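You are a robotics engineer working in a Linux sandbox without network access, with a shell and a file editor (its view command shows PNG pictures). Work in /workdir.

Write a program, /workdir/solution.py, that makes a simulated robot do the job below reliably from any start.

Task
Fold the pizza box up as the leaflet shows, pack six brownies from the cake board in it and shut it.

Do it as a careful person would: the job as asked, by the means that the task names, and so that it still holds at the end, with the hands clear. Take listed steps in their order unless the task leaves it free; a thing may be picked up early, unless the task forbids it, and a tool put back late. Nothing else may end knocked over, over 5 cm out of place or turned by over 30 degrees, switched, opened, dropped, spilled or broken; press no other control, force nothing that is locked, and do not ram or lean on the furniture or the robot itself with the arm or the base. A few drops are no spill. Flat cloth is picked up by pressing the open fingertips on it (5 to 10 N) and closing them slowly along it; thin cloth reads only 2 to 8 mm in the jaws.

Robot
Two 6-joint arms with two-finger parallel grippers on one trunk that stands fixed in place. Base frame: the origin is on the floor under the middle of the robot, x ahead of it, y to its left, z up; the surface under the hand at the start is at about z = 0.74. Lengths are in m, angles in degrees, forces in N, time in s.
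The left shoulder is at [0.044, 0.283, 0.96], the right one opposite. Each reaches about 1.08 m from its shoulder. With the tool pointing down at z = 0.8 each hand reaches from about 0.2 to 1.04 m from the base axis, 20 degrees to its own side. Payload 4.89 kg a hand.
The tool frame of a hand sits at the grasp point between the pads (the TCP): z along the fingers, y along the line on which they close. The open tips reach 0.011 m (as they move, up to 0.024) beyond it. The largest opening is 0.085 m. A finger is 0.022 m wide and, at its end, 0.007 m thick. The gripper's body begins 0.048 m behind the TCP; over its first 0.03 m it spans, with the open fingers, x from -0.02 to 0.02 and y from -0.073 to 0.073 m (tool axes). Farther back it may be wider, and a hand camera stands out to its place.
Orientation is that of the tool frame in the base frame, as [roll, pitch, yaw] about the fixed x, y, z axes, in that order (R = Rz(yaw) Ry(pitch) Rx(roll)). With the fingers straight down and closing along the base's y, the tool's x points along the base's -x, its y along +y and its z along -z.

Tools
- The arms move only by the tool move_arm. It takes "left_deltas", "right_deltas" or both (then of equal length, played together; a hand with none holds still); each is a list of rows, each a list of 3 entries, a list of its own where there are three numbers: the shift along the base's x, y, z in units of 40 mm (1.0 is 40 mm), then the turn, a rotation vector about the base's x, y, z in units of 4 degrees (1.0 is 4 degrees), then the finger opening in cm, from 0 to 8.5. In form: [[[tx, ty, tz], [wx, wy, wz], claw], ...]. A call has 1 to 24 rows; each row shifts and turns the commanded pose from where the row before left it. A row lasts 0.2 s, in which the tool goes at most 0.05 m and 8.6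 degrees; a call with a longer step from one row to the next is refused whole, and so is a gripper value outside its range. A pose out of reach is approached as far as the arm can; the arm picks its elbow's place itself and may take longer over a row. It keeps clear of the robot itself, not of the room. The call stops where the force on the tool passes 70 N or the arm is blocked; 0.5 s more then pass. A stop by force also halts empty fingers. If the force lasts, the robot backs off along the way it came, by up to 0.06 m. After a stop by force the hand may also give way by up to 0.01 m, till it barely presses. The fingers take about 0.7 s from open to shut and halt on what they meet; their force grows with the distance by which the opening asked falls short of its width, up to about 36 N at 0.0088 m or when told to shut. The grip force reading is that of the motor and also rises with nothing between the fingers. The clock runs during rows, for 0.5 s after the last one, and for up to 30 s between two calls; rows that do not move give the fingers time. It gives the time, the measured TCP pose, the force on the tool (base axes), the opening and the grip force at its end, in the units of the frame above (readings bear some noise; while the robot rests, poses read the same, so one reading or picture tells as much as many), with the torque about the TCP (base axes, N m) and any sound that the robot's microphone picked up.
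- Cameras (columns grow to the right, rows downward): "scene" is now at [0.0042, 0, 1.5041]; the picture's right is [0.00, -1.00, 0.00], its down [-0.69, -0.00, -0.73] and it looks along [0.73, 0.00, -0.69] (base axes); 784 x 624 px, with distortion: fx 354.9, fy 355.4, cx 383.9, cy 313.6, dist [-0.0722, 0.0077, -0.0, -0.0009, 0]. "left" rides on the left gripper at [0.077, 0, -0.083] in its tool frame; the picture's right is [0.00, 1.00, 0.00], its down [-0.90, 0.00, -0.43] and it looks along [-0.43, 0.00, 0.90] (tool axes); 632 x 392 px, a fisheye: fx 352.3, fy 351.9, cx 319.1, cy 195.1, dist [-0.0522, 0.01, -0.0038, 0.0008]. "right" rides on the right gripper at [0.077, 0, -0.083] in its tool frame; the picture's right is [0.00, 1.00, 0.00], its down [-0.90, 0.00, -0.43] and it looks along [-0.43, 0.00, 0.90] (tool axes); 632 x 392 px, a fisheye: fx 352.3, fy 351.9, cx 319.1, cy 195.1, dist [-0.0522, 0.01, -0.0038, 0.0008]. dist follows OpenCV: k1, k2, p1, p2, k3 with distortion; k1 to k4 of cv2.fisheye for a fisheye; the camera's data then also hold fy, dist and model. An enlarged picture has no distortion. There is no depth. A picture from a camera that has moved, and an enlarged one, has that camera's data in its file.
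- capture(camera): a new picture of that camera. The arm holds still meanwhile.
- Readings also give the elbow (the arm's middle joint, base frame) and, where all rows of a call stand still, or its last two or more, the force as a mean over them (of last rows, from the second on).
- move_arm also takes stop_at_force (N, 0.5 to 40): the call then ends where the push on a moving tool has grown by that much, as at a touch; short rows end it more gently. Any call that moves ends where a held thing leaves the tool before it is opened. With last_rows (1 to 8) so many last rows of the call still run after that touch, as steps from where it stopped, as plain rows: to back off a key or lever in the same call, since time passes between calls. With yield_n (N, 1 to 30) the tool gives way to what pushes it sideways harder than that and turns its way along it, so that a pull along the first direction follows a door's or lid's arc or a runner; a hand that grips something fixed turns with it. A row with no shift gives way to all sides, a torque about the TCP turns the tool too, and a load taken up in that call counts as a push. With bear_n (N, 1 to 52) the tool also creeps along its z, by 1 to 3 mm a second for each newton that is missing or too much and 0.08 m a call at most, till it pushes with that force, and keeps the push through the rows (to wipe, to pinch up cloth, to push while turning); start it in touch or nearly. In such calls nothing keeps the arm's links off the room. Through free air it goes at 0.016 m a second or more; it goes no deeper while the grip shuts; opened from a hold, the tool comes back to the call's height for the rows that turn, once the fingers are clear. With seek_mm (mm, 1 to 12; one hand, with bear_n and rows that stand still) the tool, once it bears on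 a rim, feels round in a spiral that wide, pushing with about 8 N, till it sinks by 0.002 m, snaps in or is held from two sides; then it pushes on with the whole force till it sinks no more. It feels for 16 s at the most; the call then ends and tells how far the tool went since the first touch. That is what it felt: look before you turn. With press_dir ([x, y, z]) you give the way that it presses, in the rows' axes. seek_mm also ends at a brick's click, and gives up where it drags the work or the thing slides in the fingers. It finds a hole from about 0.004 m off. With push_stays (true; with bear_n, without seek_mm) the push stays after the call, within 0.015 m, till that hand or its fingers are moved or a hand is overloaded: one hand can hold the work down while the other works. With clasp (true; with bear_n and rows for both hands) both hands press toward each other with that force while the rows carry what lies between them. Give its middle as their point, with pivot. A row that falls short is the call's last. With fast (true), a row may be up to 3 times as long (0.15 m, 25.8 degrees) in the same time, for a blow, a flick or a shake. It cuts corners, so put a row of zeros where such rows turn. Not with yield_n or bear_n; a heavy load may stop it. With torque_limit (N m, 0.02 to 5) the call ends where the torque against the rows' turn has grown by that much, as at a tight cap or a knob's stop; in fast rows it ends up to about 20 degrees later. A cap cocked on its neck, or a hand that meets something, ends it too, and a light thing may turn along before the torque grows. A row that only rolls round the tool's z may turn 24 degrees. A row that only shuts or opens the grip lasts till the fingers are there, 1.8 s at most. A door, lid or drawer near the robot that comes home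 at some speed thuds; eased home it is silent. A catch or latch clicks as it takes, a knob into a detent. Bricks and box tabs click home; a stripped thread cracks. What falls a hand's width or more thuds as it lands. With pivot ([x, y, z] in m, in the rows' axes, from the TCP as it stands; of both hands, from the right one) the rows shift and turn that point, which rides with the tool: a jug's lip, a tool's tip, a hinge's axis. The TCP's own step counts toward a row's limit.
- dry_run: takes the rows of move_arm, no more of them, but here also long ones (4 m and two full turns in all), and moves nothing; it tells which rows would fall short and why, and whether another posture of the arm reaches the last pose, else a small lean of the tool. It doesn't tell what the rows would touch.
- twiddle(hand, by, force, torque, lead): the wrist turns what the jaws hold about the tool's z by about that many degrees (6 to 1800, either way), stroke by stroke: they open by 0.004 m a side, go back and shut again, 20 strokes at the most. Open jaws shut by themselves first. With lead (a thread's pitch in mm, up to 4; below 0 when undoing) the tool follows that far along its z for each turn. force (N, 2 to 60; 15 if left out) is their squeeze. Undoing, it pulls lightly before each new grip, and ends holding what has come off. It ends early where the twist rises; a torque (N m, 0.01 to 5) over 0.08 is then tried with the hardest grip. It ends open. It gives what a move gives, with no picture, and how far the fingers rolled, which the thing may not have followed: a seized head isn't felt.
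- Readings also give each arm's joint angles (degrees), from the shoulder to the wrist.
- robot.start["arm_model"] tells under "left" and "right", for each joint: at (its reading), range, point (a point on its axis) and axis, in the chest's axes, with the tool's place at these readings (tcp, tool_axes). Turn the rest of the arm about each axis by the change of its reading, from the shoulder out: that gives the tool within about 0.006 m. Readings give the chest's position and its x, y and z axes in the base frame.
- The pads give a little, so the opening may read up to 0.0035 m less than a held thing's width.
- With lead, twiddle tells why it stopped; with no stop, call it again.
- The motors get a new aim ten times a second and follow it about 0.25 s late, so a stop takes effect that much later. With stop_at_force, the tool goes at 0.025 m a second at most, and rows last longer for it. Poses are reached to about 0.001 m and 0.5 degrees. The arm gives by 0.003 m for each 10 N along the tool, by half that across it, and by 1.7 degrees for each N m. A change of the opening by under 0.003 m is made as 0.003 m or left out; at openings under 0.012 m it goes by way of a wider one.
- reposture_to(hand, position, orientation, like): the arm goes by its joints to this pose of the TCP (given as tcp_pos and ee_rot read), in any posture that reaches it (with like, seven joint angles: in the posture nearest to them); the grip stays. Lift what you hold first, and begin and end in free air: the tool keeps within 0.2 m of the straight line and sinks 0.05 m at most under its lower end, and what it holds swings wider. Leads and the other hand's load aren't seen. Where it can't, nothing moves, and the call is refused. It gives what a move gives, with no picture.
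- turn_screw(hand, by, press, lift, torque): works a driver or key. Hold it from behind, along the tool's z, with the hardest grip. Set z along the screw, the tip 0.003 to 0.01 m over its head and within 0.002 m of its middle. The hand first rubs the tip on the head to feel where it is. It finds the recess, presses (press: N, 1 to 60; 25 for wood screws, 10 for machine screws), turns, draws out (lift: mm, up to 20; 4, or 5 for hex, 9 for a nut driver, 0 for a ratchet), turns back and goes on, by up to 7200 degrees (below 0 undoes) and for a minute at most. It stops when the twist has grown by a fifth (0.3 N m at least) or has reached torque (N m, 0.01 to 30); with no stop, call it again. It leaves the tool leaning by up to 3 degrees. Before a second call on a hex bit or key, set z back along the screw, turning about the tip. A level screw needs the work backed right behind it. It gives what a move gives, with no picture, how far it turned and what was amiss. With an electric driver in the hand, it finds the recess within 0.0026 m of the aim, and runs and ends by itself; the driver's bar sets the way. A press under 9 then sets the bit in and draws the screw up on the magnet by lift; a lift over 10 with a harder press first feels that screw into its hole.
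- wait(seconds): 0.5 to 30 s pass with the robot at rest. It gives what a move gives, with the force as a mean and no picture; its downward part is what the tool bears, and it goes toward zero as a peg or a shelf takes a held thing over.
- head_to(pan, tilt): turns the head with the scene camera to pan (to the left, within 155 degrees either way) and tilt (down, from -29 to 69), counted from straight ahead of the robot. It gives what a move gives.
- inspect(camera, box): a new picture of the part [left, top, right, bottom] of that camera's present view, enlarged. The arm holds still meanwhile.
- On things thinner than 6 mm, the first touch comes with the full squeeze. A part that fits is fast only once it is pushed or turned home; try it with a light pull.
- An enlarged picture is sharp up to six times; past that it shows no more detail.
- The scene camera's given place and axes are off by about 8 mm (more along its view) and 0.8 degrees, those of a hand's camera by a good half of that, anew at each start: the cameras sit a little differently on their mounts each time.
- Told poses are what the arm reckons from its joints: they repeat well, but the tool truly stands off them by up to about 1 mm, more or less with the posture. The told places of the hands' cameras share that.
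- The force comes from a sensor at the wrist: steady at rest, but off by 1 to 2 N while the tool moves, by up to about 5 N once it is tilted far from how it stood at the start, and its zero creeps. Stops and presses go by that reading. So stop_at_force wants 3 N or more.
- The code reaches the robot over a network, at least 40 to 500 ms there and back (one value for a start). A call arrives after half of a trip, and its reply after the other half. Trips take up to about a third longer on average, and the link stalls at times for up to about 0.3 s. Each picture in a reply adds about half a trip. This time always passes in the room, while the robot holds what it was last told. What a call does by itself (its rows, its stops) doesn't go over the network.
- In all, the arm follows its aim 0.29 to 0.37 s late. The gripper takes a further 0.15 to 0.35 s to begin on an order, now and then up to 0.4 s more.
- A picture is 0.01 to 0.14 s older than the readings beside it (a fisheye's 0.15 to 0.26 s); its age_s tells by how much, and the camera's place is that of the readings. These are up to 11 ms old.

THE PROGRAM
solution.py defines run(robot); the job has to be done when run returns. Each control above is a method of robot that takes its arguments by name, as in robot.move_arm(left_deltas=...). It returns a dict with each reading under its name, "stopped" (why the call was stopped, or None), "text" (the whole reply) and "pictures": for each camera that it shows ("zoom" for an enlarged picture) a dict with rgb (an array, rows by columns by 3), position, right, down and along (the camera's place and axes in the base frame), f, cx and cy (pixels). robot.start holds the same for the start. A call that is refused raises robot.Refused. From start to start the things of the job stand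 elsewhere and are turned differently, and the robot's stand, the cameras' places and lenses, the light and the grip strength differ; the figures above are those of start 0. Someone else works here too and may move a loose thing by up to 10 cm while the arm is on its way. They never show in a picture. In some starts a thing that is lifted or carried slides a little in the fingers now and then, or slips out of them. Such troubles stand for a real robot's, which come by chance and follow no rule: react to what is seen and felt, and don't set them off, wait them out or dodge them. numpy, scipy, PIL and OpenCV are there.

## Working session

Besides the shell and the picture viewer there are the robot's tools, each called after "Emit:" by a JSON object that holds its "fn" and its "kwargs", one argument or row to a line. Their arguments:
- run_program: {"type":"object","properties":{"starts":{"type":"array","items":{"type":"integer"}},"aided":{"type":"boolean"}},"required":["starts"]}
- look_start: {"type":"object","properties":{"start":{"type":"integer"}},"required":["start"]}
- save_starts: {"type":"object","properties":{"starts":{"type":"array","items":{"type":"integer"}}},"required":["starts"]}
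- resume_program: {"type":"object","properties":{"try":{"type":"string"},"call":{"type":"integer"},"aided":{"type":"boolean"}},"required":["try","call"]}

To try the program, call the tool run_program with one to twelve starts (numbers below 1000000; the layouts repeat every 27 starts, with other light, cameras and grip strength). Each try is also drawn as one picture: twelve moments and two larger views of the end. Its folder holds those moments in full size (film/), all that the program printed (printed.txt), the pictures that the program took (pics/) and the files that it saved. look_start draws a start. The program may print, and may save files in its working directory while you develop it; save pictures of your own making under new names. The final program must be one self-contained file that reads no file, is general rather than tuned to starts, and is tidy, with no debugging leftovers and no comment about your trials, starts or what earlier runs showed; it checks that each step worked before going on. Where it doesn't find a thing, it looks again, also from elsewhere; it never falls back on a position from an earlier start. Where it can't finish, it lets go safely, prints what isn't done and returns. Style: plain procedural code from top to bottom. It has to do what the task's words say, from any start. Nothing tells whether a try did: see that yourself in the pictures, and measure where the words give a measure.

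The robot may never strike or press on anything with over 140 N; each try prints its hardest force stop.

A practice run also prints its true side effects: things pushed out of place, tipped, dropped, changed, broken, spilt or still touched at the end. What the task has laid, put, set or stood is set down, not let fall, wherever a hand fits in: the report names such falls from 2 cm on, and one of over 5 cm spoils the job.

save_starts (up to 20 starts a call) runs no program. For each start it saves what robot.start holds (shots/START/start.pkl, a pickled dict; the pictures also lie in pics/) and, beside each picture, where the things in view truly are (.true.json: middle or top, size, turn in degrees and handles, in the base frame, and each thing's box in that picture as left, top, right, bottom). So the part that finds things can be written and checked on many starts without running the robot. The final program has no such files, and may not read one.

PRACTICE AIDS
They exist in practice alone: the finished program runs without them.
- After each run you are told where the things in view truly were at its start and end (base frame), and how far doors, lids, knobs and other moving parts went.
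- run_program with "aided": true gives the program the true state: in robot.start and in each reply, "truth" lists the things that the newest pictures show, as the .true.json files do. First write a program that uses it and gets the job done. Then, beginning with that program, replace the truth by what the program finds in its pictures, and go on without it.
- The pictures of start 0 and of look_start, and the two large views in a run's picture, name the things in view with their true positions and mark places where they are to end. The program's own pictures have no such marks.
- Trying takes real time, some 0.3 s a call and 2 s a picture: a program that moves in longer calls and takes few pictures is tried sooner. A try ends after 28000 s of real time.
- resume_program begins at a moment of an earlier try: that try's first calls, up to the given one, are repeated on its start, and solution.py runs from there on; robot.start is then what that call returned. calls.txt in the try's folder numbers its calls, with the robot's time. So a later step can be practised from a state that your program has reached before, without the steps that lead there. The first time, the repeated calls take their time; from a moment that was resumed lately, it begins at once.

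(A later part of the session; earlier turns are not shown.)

View /workdir/runs/079_start303/film.png

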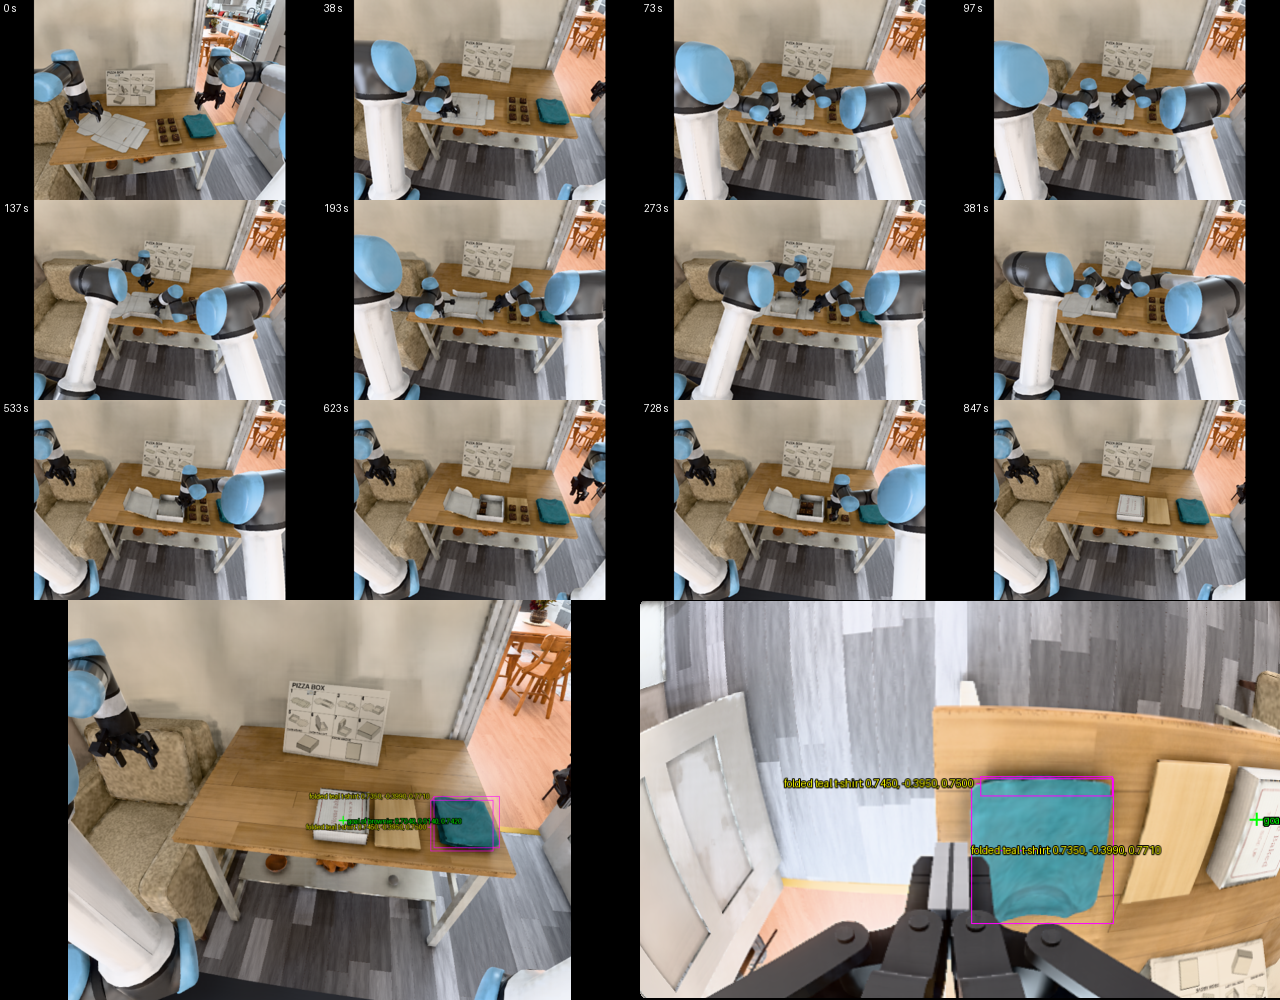

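View /workdir/runs/079_start312/film.png

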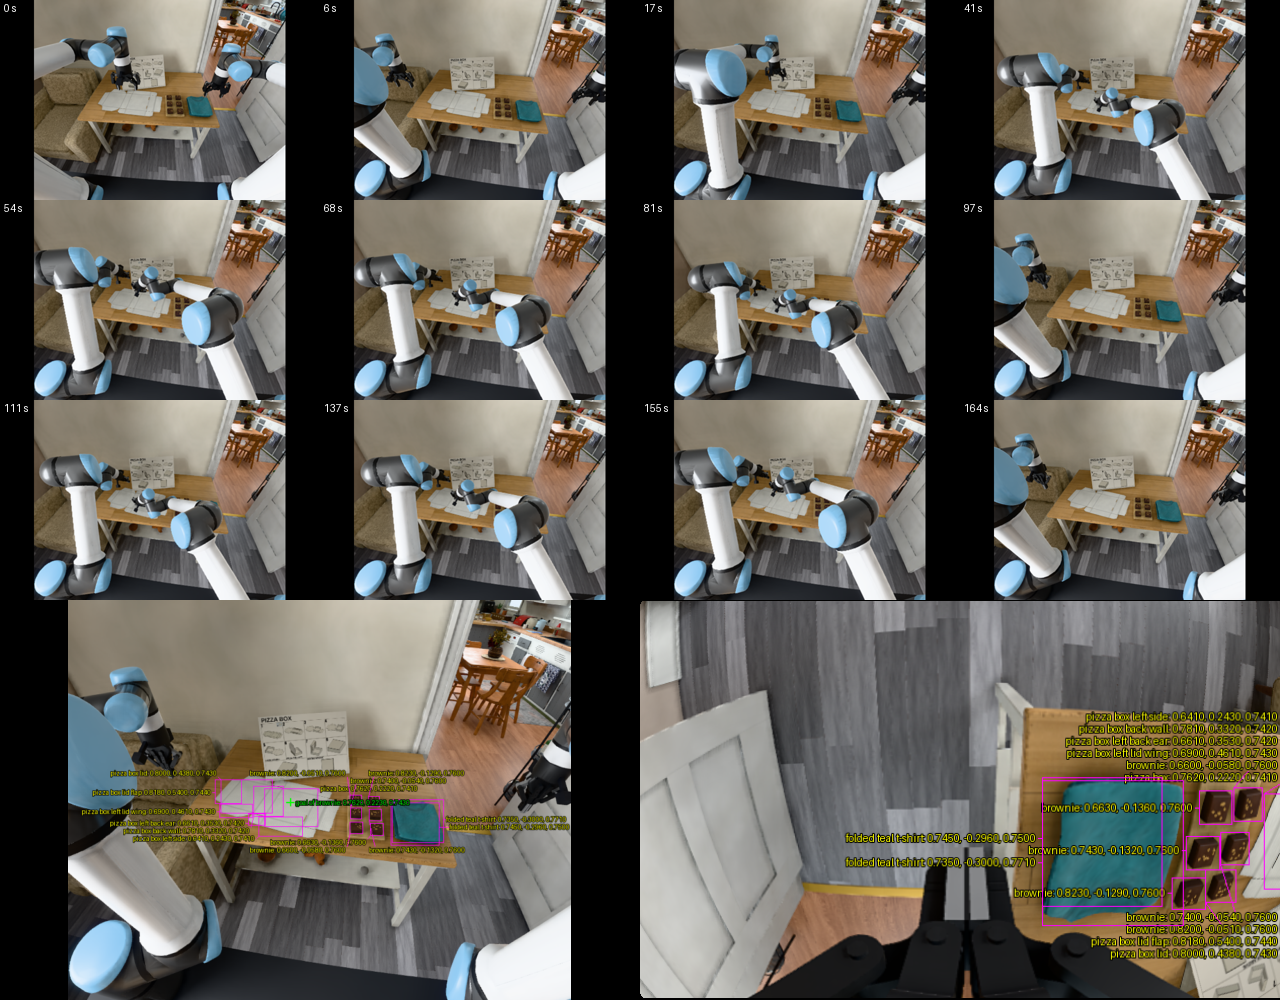

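Emit:
{"fn": "run_program", "kwargs": {
  "starts": [314,316,319,322,323]
}}

```text
start 314: the program ran to its end; ended at 846 s after 527 calls; force stops 0; side effects: none; picture: runs/080_start314/film.png
truly, at the start (base frame, m): pizza box middle [0.728, 0.15, 0.741], turned -46.0 degrees; brownie middle [0.673, -0.199, 0.76], turned -93.0 degrees; pizza box inside top [0.729, 0.151, 0.742], turned -46.0 degrees; brownie middle [0.676, -0.121, 0.76], turned -88.0 degrees; brownie middle [0.756, -0.124, 0.76], turned -92.0 degrees; brownie middle [0.836, -0.126, 0.76], turned -88.0 degrees; brownie middle [0.833, -0.204, 0.76], turned -92.0 degrees; brownie middle [0.753, -0.202, 0.76], turned -92.0 degrees; folded teal t-shirt middle [0.735, -0.4, 0.771], turned -89.0 degrees; folded teal t-shirt middle [0.745, -0.396, 0.75], turned -91.0 degrees; cake board middle [0.755, -0.163, 0.745], turned -92.0 degrees; pizza box left front ear middle [0.563, 0.16, 0.741], turned to -0.0 degrees (shut 90.0, open 0.0); pizza box wall top middle [0.627, 0.052, 0.741], turned to -0.0 degrees (shut 90.0, open 0.0); pizza box inner wall middle [0.607, 0.032, 0.741], turned to 0.0 degrees (shut 90.0, open 0.0); pizza box front wall middle [0.648, 0.072, 0.741], turned to -0.0 degrees (shut 90.0, open 0.0); pizza box left side middle [0.642, 0.238, 0.741], turned to 0.0 degrees (shut 90.0, open 0.0)
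truly, at the end (base frame, m): pizza box middle [0.702, 0.028, 0.741], turned -1.0 degrees; brownie middle [0.736, 0.081, 0.752], turned -91.0 degrees; pizza box inside top [0.702, 0.029, 0.742], turned -1.0 degrees; brownie middle [0.67, 0.083, 0.752], turned -91.0 degrees; brownie middle [0.736, 0.033, 0.752], turned -91.0 degrees; brownie middle [0.669, 0.033, 0.752], turned -91.0 degrees; brownie middle [0.735, -0.016, 0.752], turned -91.0 degrees; brownie middle [0.668, -0.014, 0.752], turned -91.0 degrees; folded teal t-shirt middle [0.735, -0.4, 0.771], turned -89.0 degrees; folded teal t-shirt middle [0.745, -0.396, 0.75], turned -91.0 degrees
truly, parts that move: pizza box left front ear turns from 90 (shut) to 0 (open) degrees: -0 at the start, -72.8 to 158.3 on the way, 89.6 at the end; pizza box wall top turns from 90 (shut) to 0 (open) degrees: -0 at the start, -0 to 91 on the way, 85.3 at the end; pizza box inner wall turns from 90 (shut) to 0 (open) degrees: 0 at the start, 0 to 116.5 on the way, 93.9 at the end; pizza box front wall turns from 90 (shut) to 0 (open) degrees: -0 at the start, -3 to 90.5 on the way, 89.5 at the end; pizza box left side turns from 90 (shut) to 0 (open) degrees: 0 at the start, 0 to 160.7 on the way, 89.4 at the end; pizza box left back ear turns from 90 (shut) to 0 (open) degrees: 0 at the start, -72.8 to 172 on the way, 90.1 at the end; pizza box left lid wing turns from 90 (shut) to 0 (open) degrees: 0 at the start, 0 to 109.3 on the way, 88 at the end; pizza box right front ear turns from 90 (shut) to 0 (open) degrees: -0 at the start, -68.6 to 158.2 on the way, 89.6 at the end
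The box is folded, packed with six brownies and shut.

start 316: the program ran to its end; ended at 1016 s after 506 calls; force stops 0; side effects: none; picture: runs/080_start316/film.png
truly, at the start (base frame, m): pizza box middle [0.793, 0.179, 0.741], turned 5.0 degrees; brownie middle [0.808, -0.125, 0.76], turned -80.0 degrees; pizza box inside top [0.793, 0.18, 0.742], turned 5.0 degrees; brownie middle [0.737, -0.211, 0.76], turned -85.0 degrees; brownie middle [0.649, -0.142, 0.76], turned -80.0 degrees; brownie middle [0.729, -0.134, 0.76], turned -84.0 degrees; brownie middle [0.657, -0.22, 0.76], turned -86.0 degrees; brownie middle [0.816, -0.203, 0.76], turned -84.0 degrees; pizza box left side middle [0.671, 0.168, 0.741], turned to 0.0 degrees (shut 90.0, open 0.0); pizza box left back ear middle [0.662, 0.279, 0.741], turned to 0.0 degrees (shut 90.0, open 0.0); pizza box left front ear middle [0.681, 0.057, 0.741], turned to -0.0 degrees (shut 90.0, open 0.0); pizza box back wall middle [0.783, 0.291, 0.741], turned to -0.0 degrees (shut 90.0, open 0.0); folded teal t-shirt middle [0.735, -0.4, 0.771], turned -89.0 degrees; pizza box front wall middle [0.803, 0.067, 0.741], turned to -0.0 degrees (shut 90.0, open 0.0); pizza box wall top middle [0.806, 0.038, 0.741], turned to -0.0 degrees (shut 90.0, open 0.0); folded teal t-shirt middle [0.745, -0.396, 0.75], turned -91.0 degrees
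truly, at the end (base frame, m): pizza box middle [0.701, 0.026, 0.741], turned -2.0 degrees; brownie middle [0.736, 0.079, 0.752], turned -92.0 degrees; pizza box inside top [0.701, 0.028, 0.742], turned -2.0 degrees; brownie middle [0.669, 0.081, 0.752], turned -91.0 degrees; brownie middle [0.734, 0.031, 0.752], turned -92.0 degrees; brownie middle [0.668, 0.034, 0.752], turned -90.0 degrees; brownie middle [0.733, -0.017, 0.752], turned -91.0 degrees; folded teal t-shirt middle [0.735, -0.4, 0.771], turned -89.0 degrees; folded teal t-shirt middle [0.745, -0.396, 0.75], turned -91.0 degrees
truly, parts that move: pizza box left side turns from 90 (shut) to 0 (open) degrees: 0 at the start, 0 to 161.8 on the way, 89.3 at the end; pizza box left back ear turns from 90 (shut) to 0 (open) degrees: 0 at the start, -76.7 to 172 on the way, 91.6 at the end; pizza box left front ear turns from 90 (shut) to 0 (open) degrees: -0 at the start, -76.8 to 157.8 on the way, 89.6 at the end; pizza box back wall turns from 90 (shut) to 0 (open) degrees: -0 at the start, -1 to 90.5 on the way, 90.5 at the end; pizza box front wall turns from 90 (shut) to 0 (open) degrees: -0 at the start, -4.2 to 90.6 on the way, 89.5 at the end; pizza box wall top turns from 90 (shut) to 0 (open) degrees: -0 at the start, -0.1 to 91 on the way, 83.8 at the end; pizza box left lid wing turns from 90 (shut) to 0 (open) degrees: 0 at the start, 0 to 109.6 on the way, 88 at the end; pizza box lid flap turns from 90 (shut) to 0 (open) degrees: 0 at the start, -0.1 to 124.6 on the way, 88 at the end
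The box is folded, packed with six brownies and shut.

start 319: the program ran to its end; ended at 852 s after 513 calls; force stops 0; side effects: none; picture: runs/080_start319/film.png
truly, at the start (base frame, m): pizza box middle [0.731, 0.206, 0.741], turned -11.0 degrees; brownie middle [0.647, -0.065, 0.76], turned -87.0 degrees; pizza box inside top [0.731, 0.207, 0.742], turned -11.0 degrees; brownie middle [0.726, -0.144, 0.76], turned -91.0 degrees; brownie middle [0.646, -0.143, 0.76], turned -92.0 degrees; brownie middle [0.806, -0.145, 0.76], turned -91.0 degrees; brownie middle [0.807, -0.067, 0.76], turned -87.0 degrees; brownie middle [0.727, -0.066, 0.76], turned -91.0 degrees; folded teal t-shirt middle [0.735, -0.35, 0.771], turned -89.0 degrees; pizza box left side middle [0.611, 0.23, 0.741], turned to 0.0 degrees (shut 90.0, open 0.0); folded teal t-shirt middle [0.745, -0.346, 0.75], turned -91.0 degrees; pizza box left front ear middle [0.589, 0.12, 0.741], turned to -0.0 degrees (shut 90.0, open 0.0); pizza box left back ear middle [0.633, 0.339, 0.741], turned to 0.0 degrees (shut 90.0, open 0.0); cake board middle [0.726, -0.105, 0.745], turned -91.0 degrees; pizza box front wall middle [0.709, 0.096, 0.741], turned to -0.0 degrees (shut 90.0, open 0.0); pizza box wall top middle [0.703, 0.067, 0.741], turned to -0.0 degrees (shut 90.0, open 0.0)
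truly, at the end (base frame, m): pizza box middle [0.703, 0.083, 0.741], turned 0.0 degrees; brownie middle [0.737, 0.136, 0.752], turned -91.0 degrees; pizza box inside top [0.703, 0.084, 0.742], turned 0.0 degrees; brownie middle [0.736, 0.087, 0.752], turned -89.0 degrees; brownie middle [0.737, 0.04, 0.752], turned -90.0 degrees; brownie middle [0.671, 0.04, 0.752], turned -90.0 degrees; folded teal t-shirt middle [0.735, -0.35, 0.771], turned -89.0 degrees; folded teal t-shirt middle [0.745, -0.346, 0.75], turned -91.0 degrees
truly, parts that move: pizza box left side turns from 90 (shut) to 0 (open) degrees: 0 at the start, 0 to 161.2 on the way, 89.3 at the end; pizza box left front ear turns from 90 (shut) to 0 (open) degrees: -0 at the start, -74.2 to 158 on the way, 89.6 at the end; pizza box left back ear turns from 90 (shut) to 0 (open) degrees: 0 at the start, -74.2 to 170.3 on the way, 90 at the end; pizza box front wall turns from 90 (shut) to 0 (open) degrees: -0 at the start, -4.3 to 90.6 on the way, 89.5 at the end; pizza box wall top turns from 90 (shut) to 0 (open) degrees: -0 at the start, -0 to 91.1 on the way, 85.8 at the end; pizza box left lid wing turns from 90 (shut) to 0 (open) degrees: 0 at the start, 0 to 109.5 on the way, 88 at the end; pizza box lid flap turns from 90 (shut) to 0 (open) degrees: 0 at the start, 0 to 125.4 on the way, 88.2 at the end; pizza box lid turns from 90 (shut) to 0 (open) degrees: 0 at the start, -0.7 to 92 on the way, 92 at the end
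The box is folded, packed with six brownies and shut.

start 322: the program ran to its end; ended at 864 s after 528 calls; force stops 0; side effects: none; picture: runs/080_start322/film.png
truly, at the start (base frame, m): pizza box middle [0.786, 0.216, 0.741], turned -21.0 degrees; brownie middle [0.624, -0.093, 0.76], turned -84.0 degrees; pizza box inside top [0.786, 0.217, 0.742], turned -21.0 degrees; brownie middle [0.704, -0.089, 0.76], turned -88.0 degrees; brownie middle [0.707, -0.167, 0.76], turned -88.0 degrees; brownie middle [0.787, -0.164, 0.76], turned -88.0 degrees; brownie middle [0.784, -0.086, 0.76], turned -84.0 degrees; brownie middle [0.627, -0.171, 0.76], turned -90.0 degrees; pizza box left side middle [0.671, 0.261, 0.741], turned to 0.0 degrees (shut 90.0, open 0.0); pizza box left front ear middle [0.631, 0.156, 0.741], turned to -0.0 degrees (shut 90.0, open 0.0); cake board middle [0.705, -0.128, 0.745], turned -88.0 degrees; folded teal t-shirt middle [0.735, -0.35, 0.771], turned -89.0 degrees; folded teal t-shirt middle [0.745, -0.346, 0.75], turned -91.0 degrees; pizza box left back ear middle [0.712, 0.364, 0.741], turned to 0.0 degrees (shut 90.0, open 0.0); pizza box front wall middle [0.745, 0.112, 0.741], turned to -0.0 degrees (shut 90.0, open 0.0); pizza box wall top middle [0.735, 0.085, 0.741], turned to -0.0 degrees (shut 90.0, open 0.0)
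truly, at the end (base frame, m): pizza box middle [0.701, 0.063, 0.741], turned 0.0 degrees; brownie middle [0.733, 0.117, 0.752], turned -90.0 degrees; pizza box inside top [0.701, 0.065, 0.742], turned 0.0 degrees; brownie middle [0.669, 0.117, 0.752], turned -90.0 degrees; brownie middle [0.734, 0.068, 0.752], turned -90.0 degrees; brownie middle [0.667, 0.068, 0.752], turned -90.0 degrees; brownie middle [0.734, 0.022, 0.752], turned -89.0 degrees; brownie middle [0.668, 0.02, 0.752], turned -90.0 degrees; folded teal t-shirt middle [0.735, -0.35, 0.771], turned -89.0 degrees; folded teal t-shirt middle [0.745, -0.346, 0.75], turned -91.0 degrees
truly, parts that move: pizza box left side turns from 90 (shut) to 0 (open) degrees: 0 at the start, 0 to 161 on the way, 90.5 at the end; pizza box left front ear turns from 90 (shut) to 0 (open) degrees: -0 at the start, -73.9 to 158.2 on the way, 89.6 at the end; pizza box left back ear turns from 90 (shut) to 0 (open) degrees: 0 at the start, -73.8 to 172 on the way, 90.1 at the end; pizza box front wall turns from 90 (shut) to 0 (open) degrees: -0 at the start, -3.1 to 90.6 on the way, 89.5 at the end; pizza box wall top turns from 90 (shut) to 0 (open) degrees: -0 at the start, -0.1 to 91.6 on the way, 85.1 at the end; pizza box left lid wing turns from 90 (shut) to 0 (open) degrees: 0 at the start, -0.2 to 109.1 on the way, 88.1 at the end; pizza box inner wall turns from 90 (shut) to 0 (open) degrees: -0 at the start, -0 to 133.3 on the way, 94.1 at the end; pizza box right front ear turns from 90 (shut) to 0 (open) degrees: -0 at the start, -72.1 to 157.6 on the way, 89.6 at the end
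The box is folded, packed with six brownies and shut.

start 323: the program ran to its end; ended at 906 s after 533 calls; force stops 0; side effects: none; picture: runs/080_start323/film.png
truly, at the start (base frame, m): pizza box middle [0.799, 0.249, 0.741], turned 10.0 degrees; brownie middle [0.7, -0.125, 0.76], turned -91.0 degrees; pizza box inside top [0.799, 0.251, 0.742], turned 10.0 degrees; brownie middle [0.62, -0.125, 0.76], turned -92.0 degrees; brownie middle [0.62, -0.047, 0.76], turned -86.0 degrees; brownie middle [0.78, -0.125, 0.76], turned -90.0 degrees; brownie middle [0.78, -0.047, 0.76], turned -86.0 degrees; brownie middle [0.7, -0.047, 0.76], turned -90.0 degrees; pizza box left back ear middle [0.659, 0.337, 0.741], turned to 0.0 degrees (shut 90.0, open 0.0); pizza box left side middle [0.678, 0.228, 0.741], turned to 0.0 degrees (shut 90.0, open 0.0); pizza box left lid wing middle [0.649, 0.449, 0.741], turned to 0.0 degrees (shut 90.0, open 0.0); folded teal t-shirt middle [0.735, -0.3, 0.771], turned -89.0 degrees; pizza box back wall middle [0.779, 0.36, 0.741], turned to -0.0 degrees (shut 90.0, open 0.0); cake board middle [0.7, -0.086, 0.745], turned -90.0 degrees; folded teal t-shirt middle [0.745, -0.296, 0.75], turned -91.0 degrees; pizza box left front ear middle [0.698, 0.118, 0.741], turned to -0.0 degrees (shut 90.0, open 0.0)
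truly, at the end (base frame, m): pizza box middle [0.7, 0.098, 0.741], turned 0.0 degrees; brownie middle [0.733, 0.153, 0.752], turned -89.0 degrees; pizza box inside top [0.7, 0.1, 0.742], turned 0.0 degrees; brownie middle [0.732, 0.105, 0.752], turned -90.0 degrees; brownie middle [0.733, 0.056, 0.752], turned -89.0 degrees; brownie middle [0.667, 0.056, 0.752], turned -90.0 degrees; folded teal t-shirt middle [0.735, -0.3, 0.771], turned -89.0 degrees; folded teal t-shirt middle [0.745, -0.296, 0.75], turned -91.0 degrees
truly, parts that move: pizza box left back ear turns from 90 (shut) to 0 (open) degrees: 0 at the start, -72.3 to 172 on the way, 90.2 at the end; pizza box left side turns from 90 (shut) to 0 (open) degrees: 0 at the start, 0 to 160.5 on the way, 91 at the end; pizza box left lid wing turns from 90 (shut) to 0 (open) degrees: 0 at the start, 0 to 109.4 on the way, 88.2 at the end; pizza box back wall turns from 90 (shut) to 0 (open) degrees: -0 at the start, -1.1 to 90.5 on the way, 89.7 at the end; pizza box left front ear turns from 90 (shut) to 0 (open) degrees: -0 at the start, -72.3 to 157.9 on the way, 89.6 at the end; pizza box lid flap turns from 90 (shut) to 0 (open) degrees: 0 at the start, 0 to 124.7 on the way, 87.4 at the end; pizza box lid turns from 90 (shut) to 0 (open) degrees: 0 at the start, -0.5 to 92.7 on the way, 92.7 at the end; pizza box right lid wing turns from 90 (shut) to 0 (open) degrees: 0 at the start, -0.4 to 109.1 on the way, 88.1 at the end
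The box is folded, packed with six brownies and shut.
```

```bash
cd /workdir; cmp solution.py keep/final_079.py && ls runs/080_start323/pics | grep -v json | tail -22 | tr '\n' ' '; tail -3 runs/080_start323/calls.txt | cut -c1-150
```

```text
509_right.png 512_right.png 513_zoom.png 521_zoom.png 522_zoom.png 523_zoom.png 525_zoom.png 526_zoom.png 527_zoom.png 529_zoom.png 540_right.png 543_right.png 546_right.png 547_zoom.png 555_zoom.png 556_zoom.png 557_zoom.png 559_zoom.png 561_zoom.png 573_zoom.png 575_zoom.png 587_zoom.png 531 902.3 s move_arm
532 905.7 s move_arm
533 905.9 s inspect
```

```bash
cd /workdir && cat > dev/check_end.py <<'E'
import glob,sys,cv2,numpy as np
tiles=[]
for run in sys.argv[1:]:
  for d in sorted(glob.glob(f'runs/{run}_*')):
    if 'The box is folded' not in open(d+'/printed.txt').read(): continue
    z=sorted(glob.glob(d+'/pics/*_zoom.png'),key=lambda p:int(p.split('/')[-1].split('_')[0]))
    last_right=max(int(p.split('/')[-1].split('_')[0]) for p in glob.glob(d+'/pics/*_right.png'))
    after=[p for p in z if int(p.split('/')[-1].split('_')[0])>last_right]
    pair=[cv2.resize(cv2.imread(p),(250,200),interpolation=cv2.INTER_AREA) for p in (after[2],z[-1])]
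    t=np.hstack(pair); cv2.putText(t,d.split('start')[1],(4,18),0,0.6,(0,255,0),2); tiles.append(t)
while len(tiles)%3: tiles.append(tiles[0]*0)
cv2.imwrite('o.jpg',np.vstack([np.hstack(tiles[i:i+3]) for i in range(0,len(tiles),3)]),[1,88])
E
python3 dev/check_end.py 079 080
```

```text
(no output)
```

View /workdir/o.jpg

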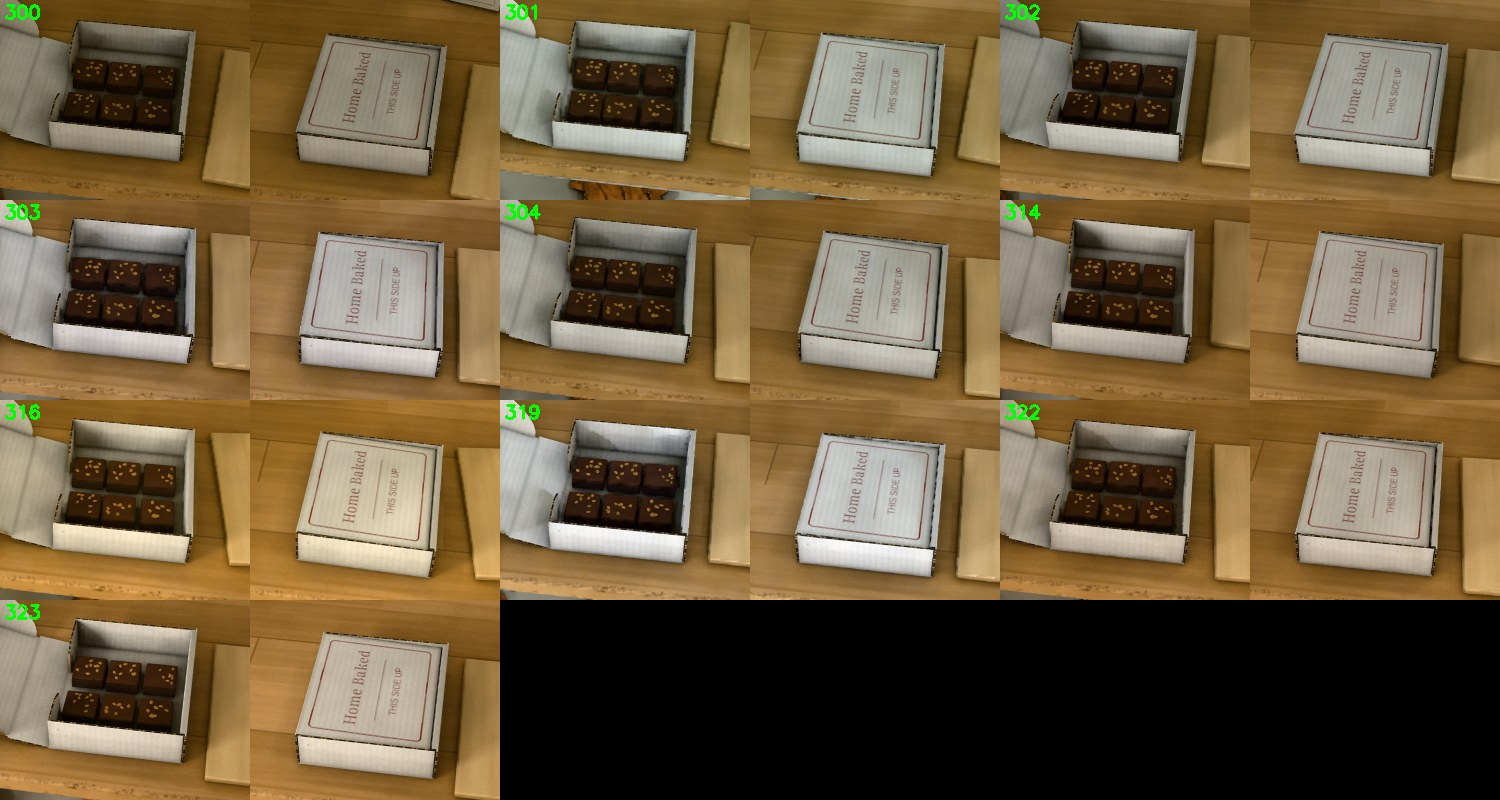

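```bash
cd /workdir && for d in runs/079_* runs/080_*; do echo "$d hand-cam right: $(ls $d/pics | grep -c 'right.png')  left: $(ls $d/pics | grep -c 'left.png')  head_to: $(grep -c head_to $d/calls.txt)  waits: $(grep -c wait $d/calls.txt)  calls: $(wc -l < $d/calls.txt)  printed: $(cut -c1-45 $d/printed.txt | tr '\n' '|')"; done; cmp solution.py keep/final_079.py && cmp solution.py runs/080_start323/solution.py && echo "solution.py is the tried version"
```

```text
runs/079_start300 hand-cam right: 19  left: 4  head_to: 1  waits: 46  calls: 512  printed: The box is folded, packed with six brownies a|
runs/079_start301 hand-cam right: 19  left: 4  head_to: 1  waits: 50  calls: 501  printed: The box is folded, packed with six brownies a|
runs/079_start302 hand-cam right: 19  left: 4  head_to: 1  waits: 54  calls: 541  printed: The box is folded, packed with six brownies a|
runs/079_start303 hand-cam right: 19  left: 4  head_to: 1  waits: 50  calls: 520  printed: The box is folded, packed with six brownies a|
runs/079_start304 hand-cam right: 19  left: 4  head_to: 1  waits: 50  calls: 521  printed: The box is folded, packed with six brownies a|
runs/079_start312 hand-cam right: 1  left: 4  head_to: 1  waits: 4  calls: 90  printed: Stopped because the leaflet stands on the fla|
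runs/080_start314 hand-cam right: 19  left: 4  head_to: 1  waits: 54  calls: 527  printed: The box is folded, packed with six brownies a|
runs/080_start316 hand-cam right: 19  left: 4  head_to: 1  waits: 54  calls: 506  printed: The box is folded, packed with six brownies a|
runs/080_start319 hand-cam right: 19  left: 4  head_to: 1  waits: 46  calls: 513  printed: The box is folded, packed with six brownies a|
runs/080_start322 hand-cam right: 19  left: 4  head_to: 1  waits: 46  calls: 528  printed: The box is folded, packed with six brownies a|
runs/080_start323 hand-cam right: 19  left: 4  head_to: 1  waits: 50  calls: 533  printed: The box is folded, packed with six brownies a|
solution.py is the tried version
```

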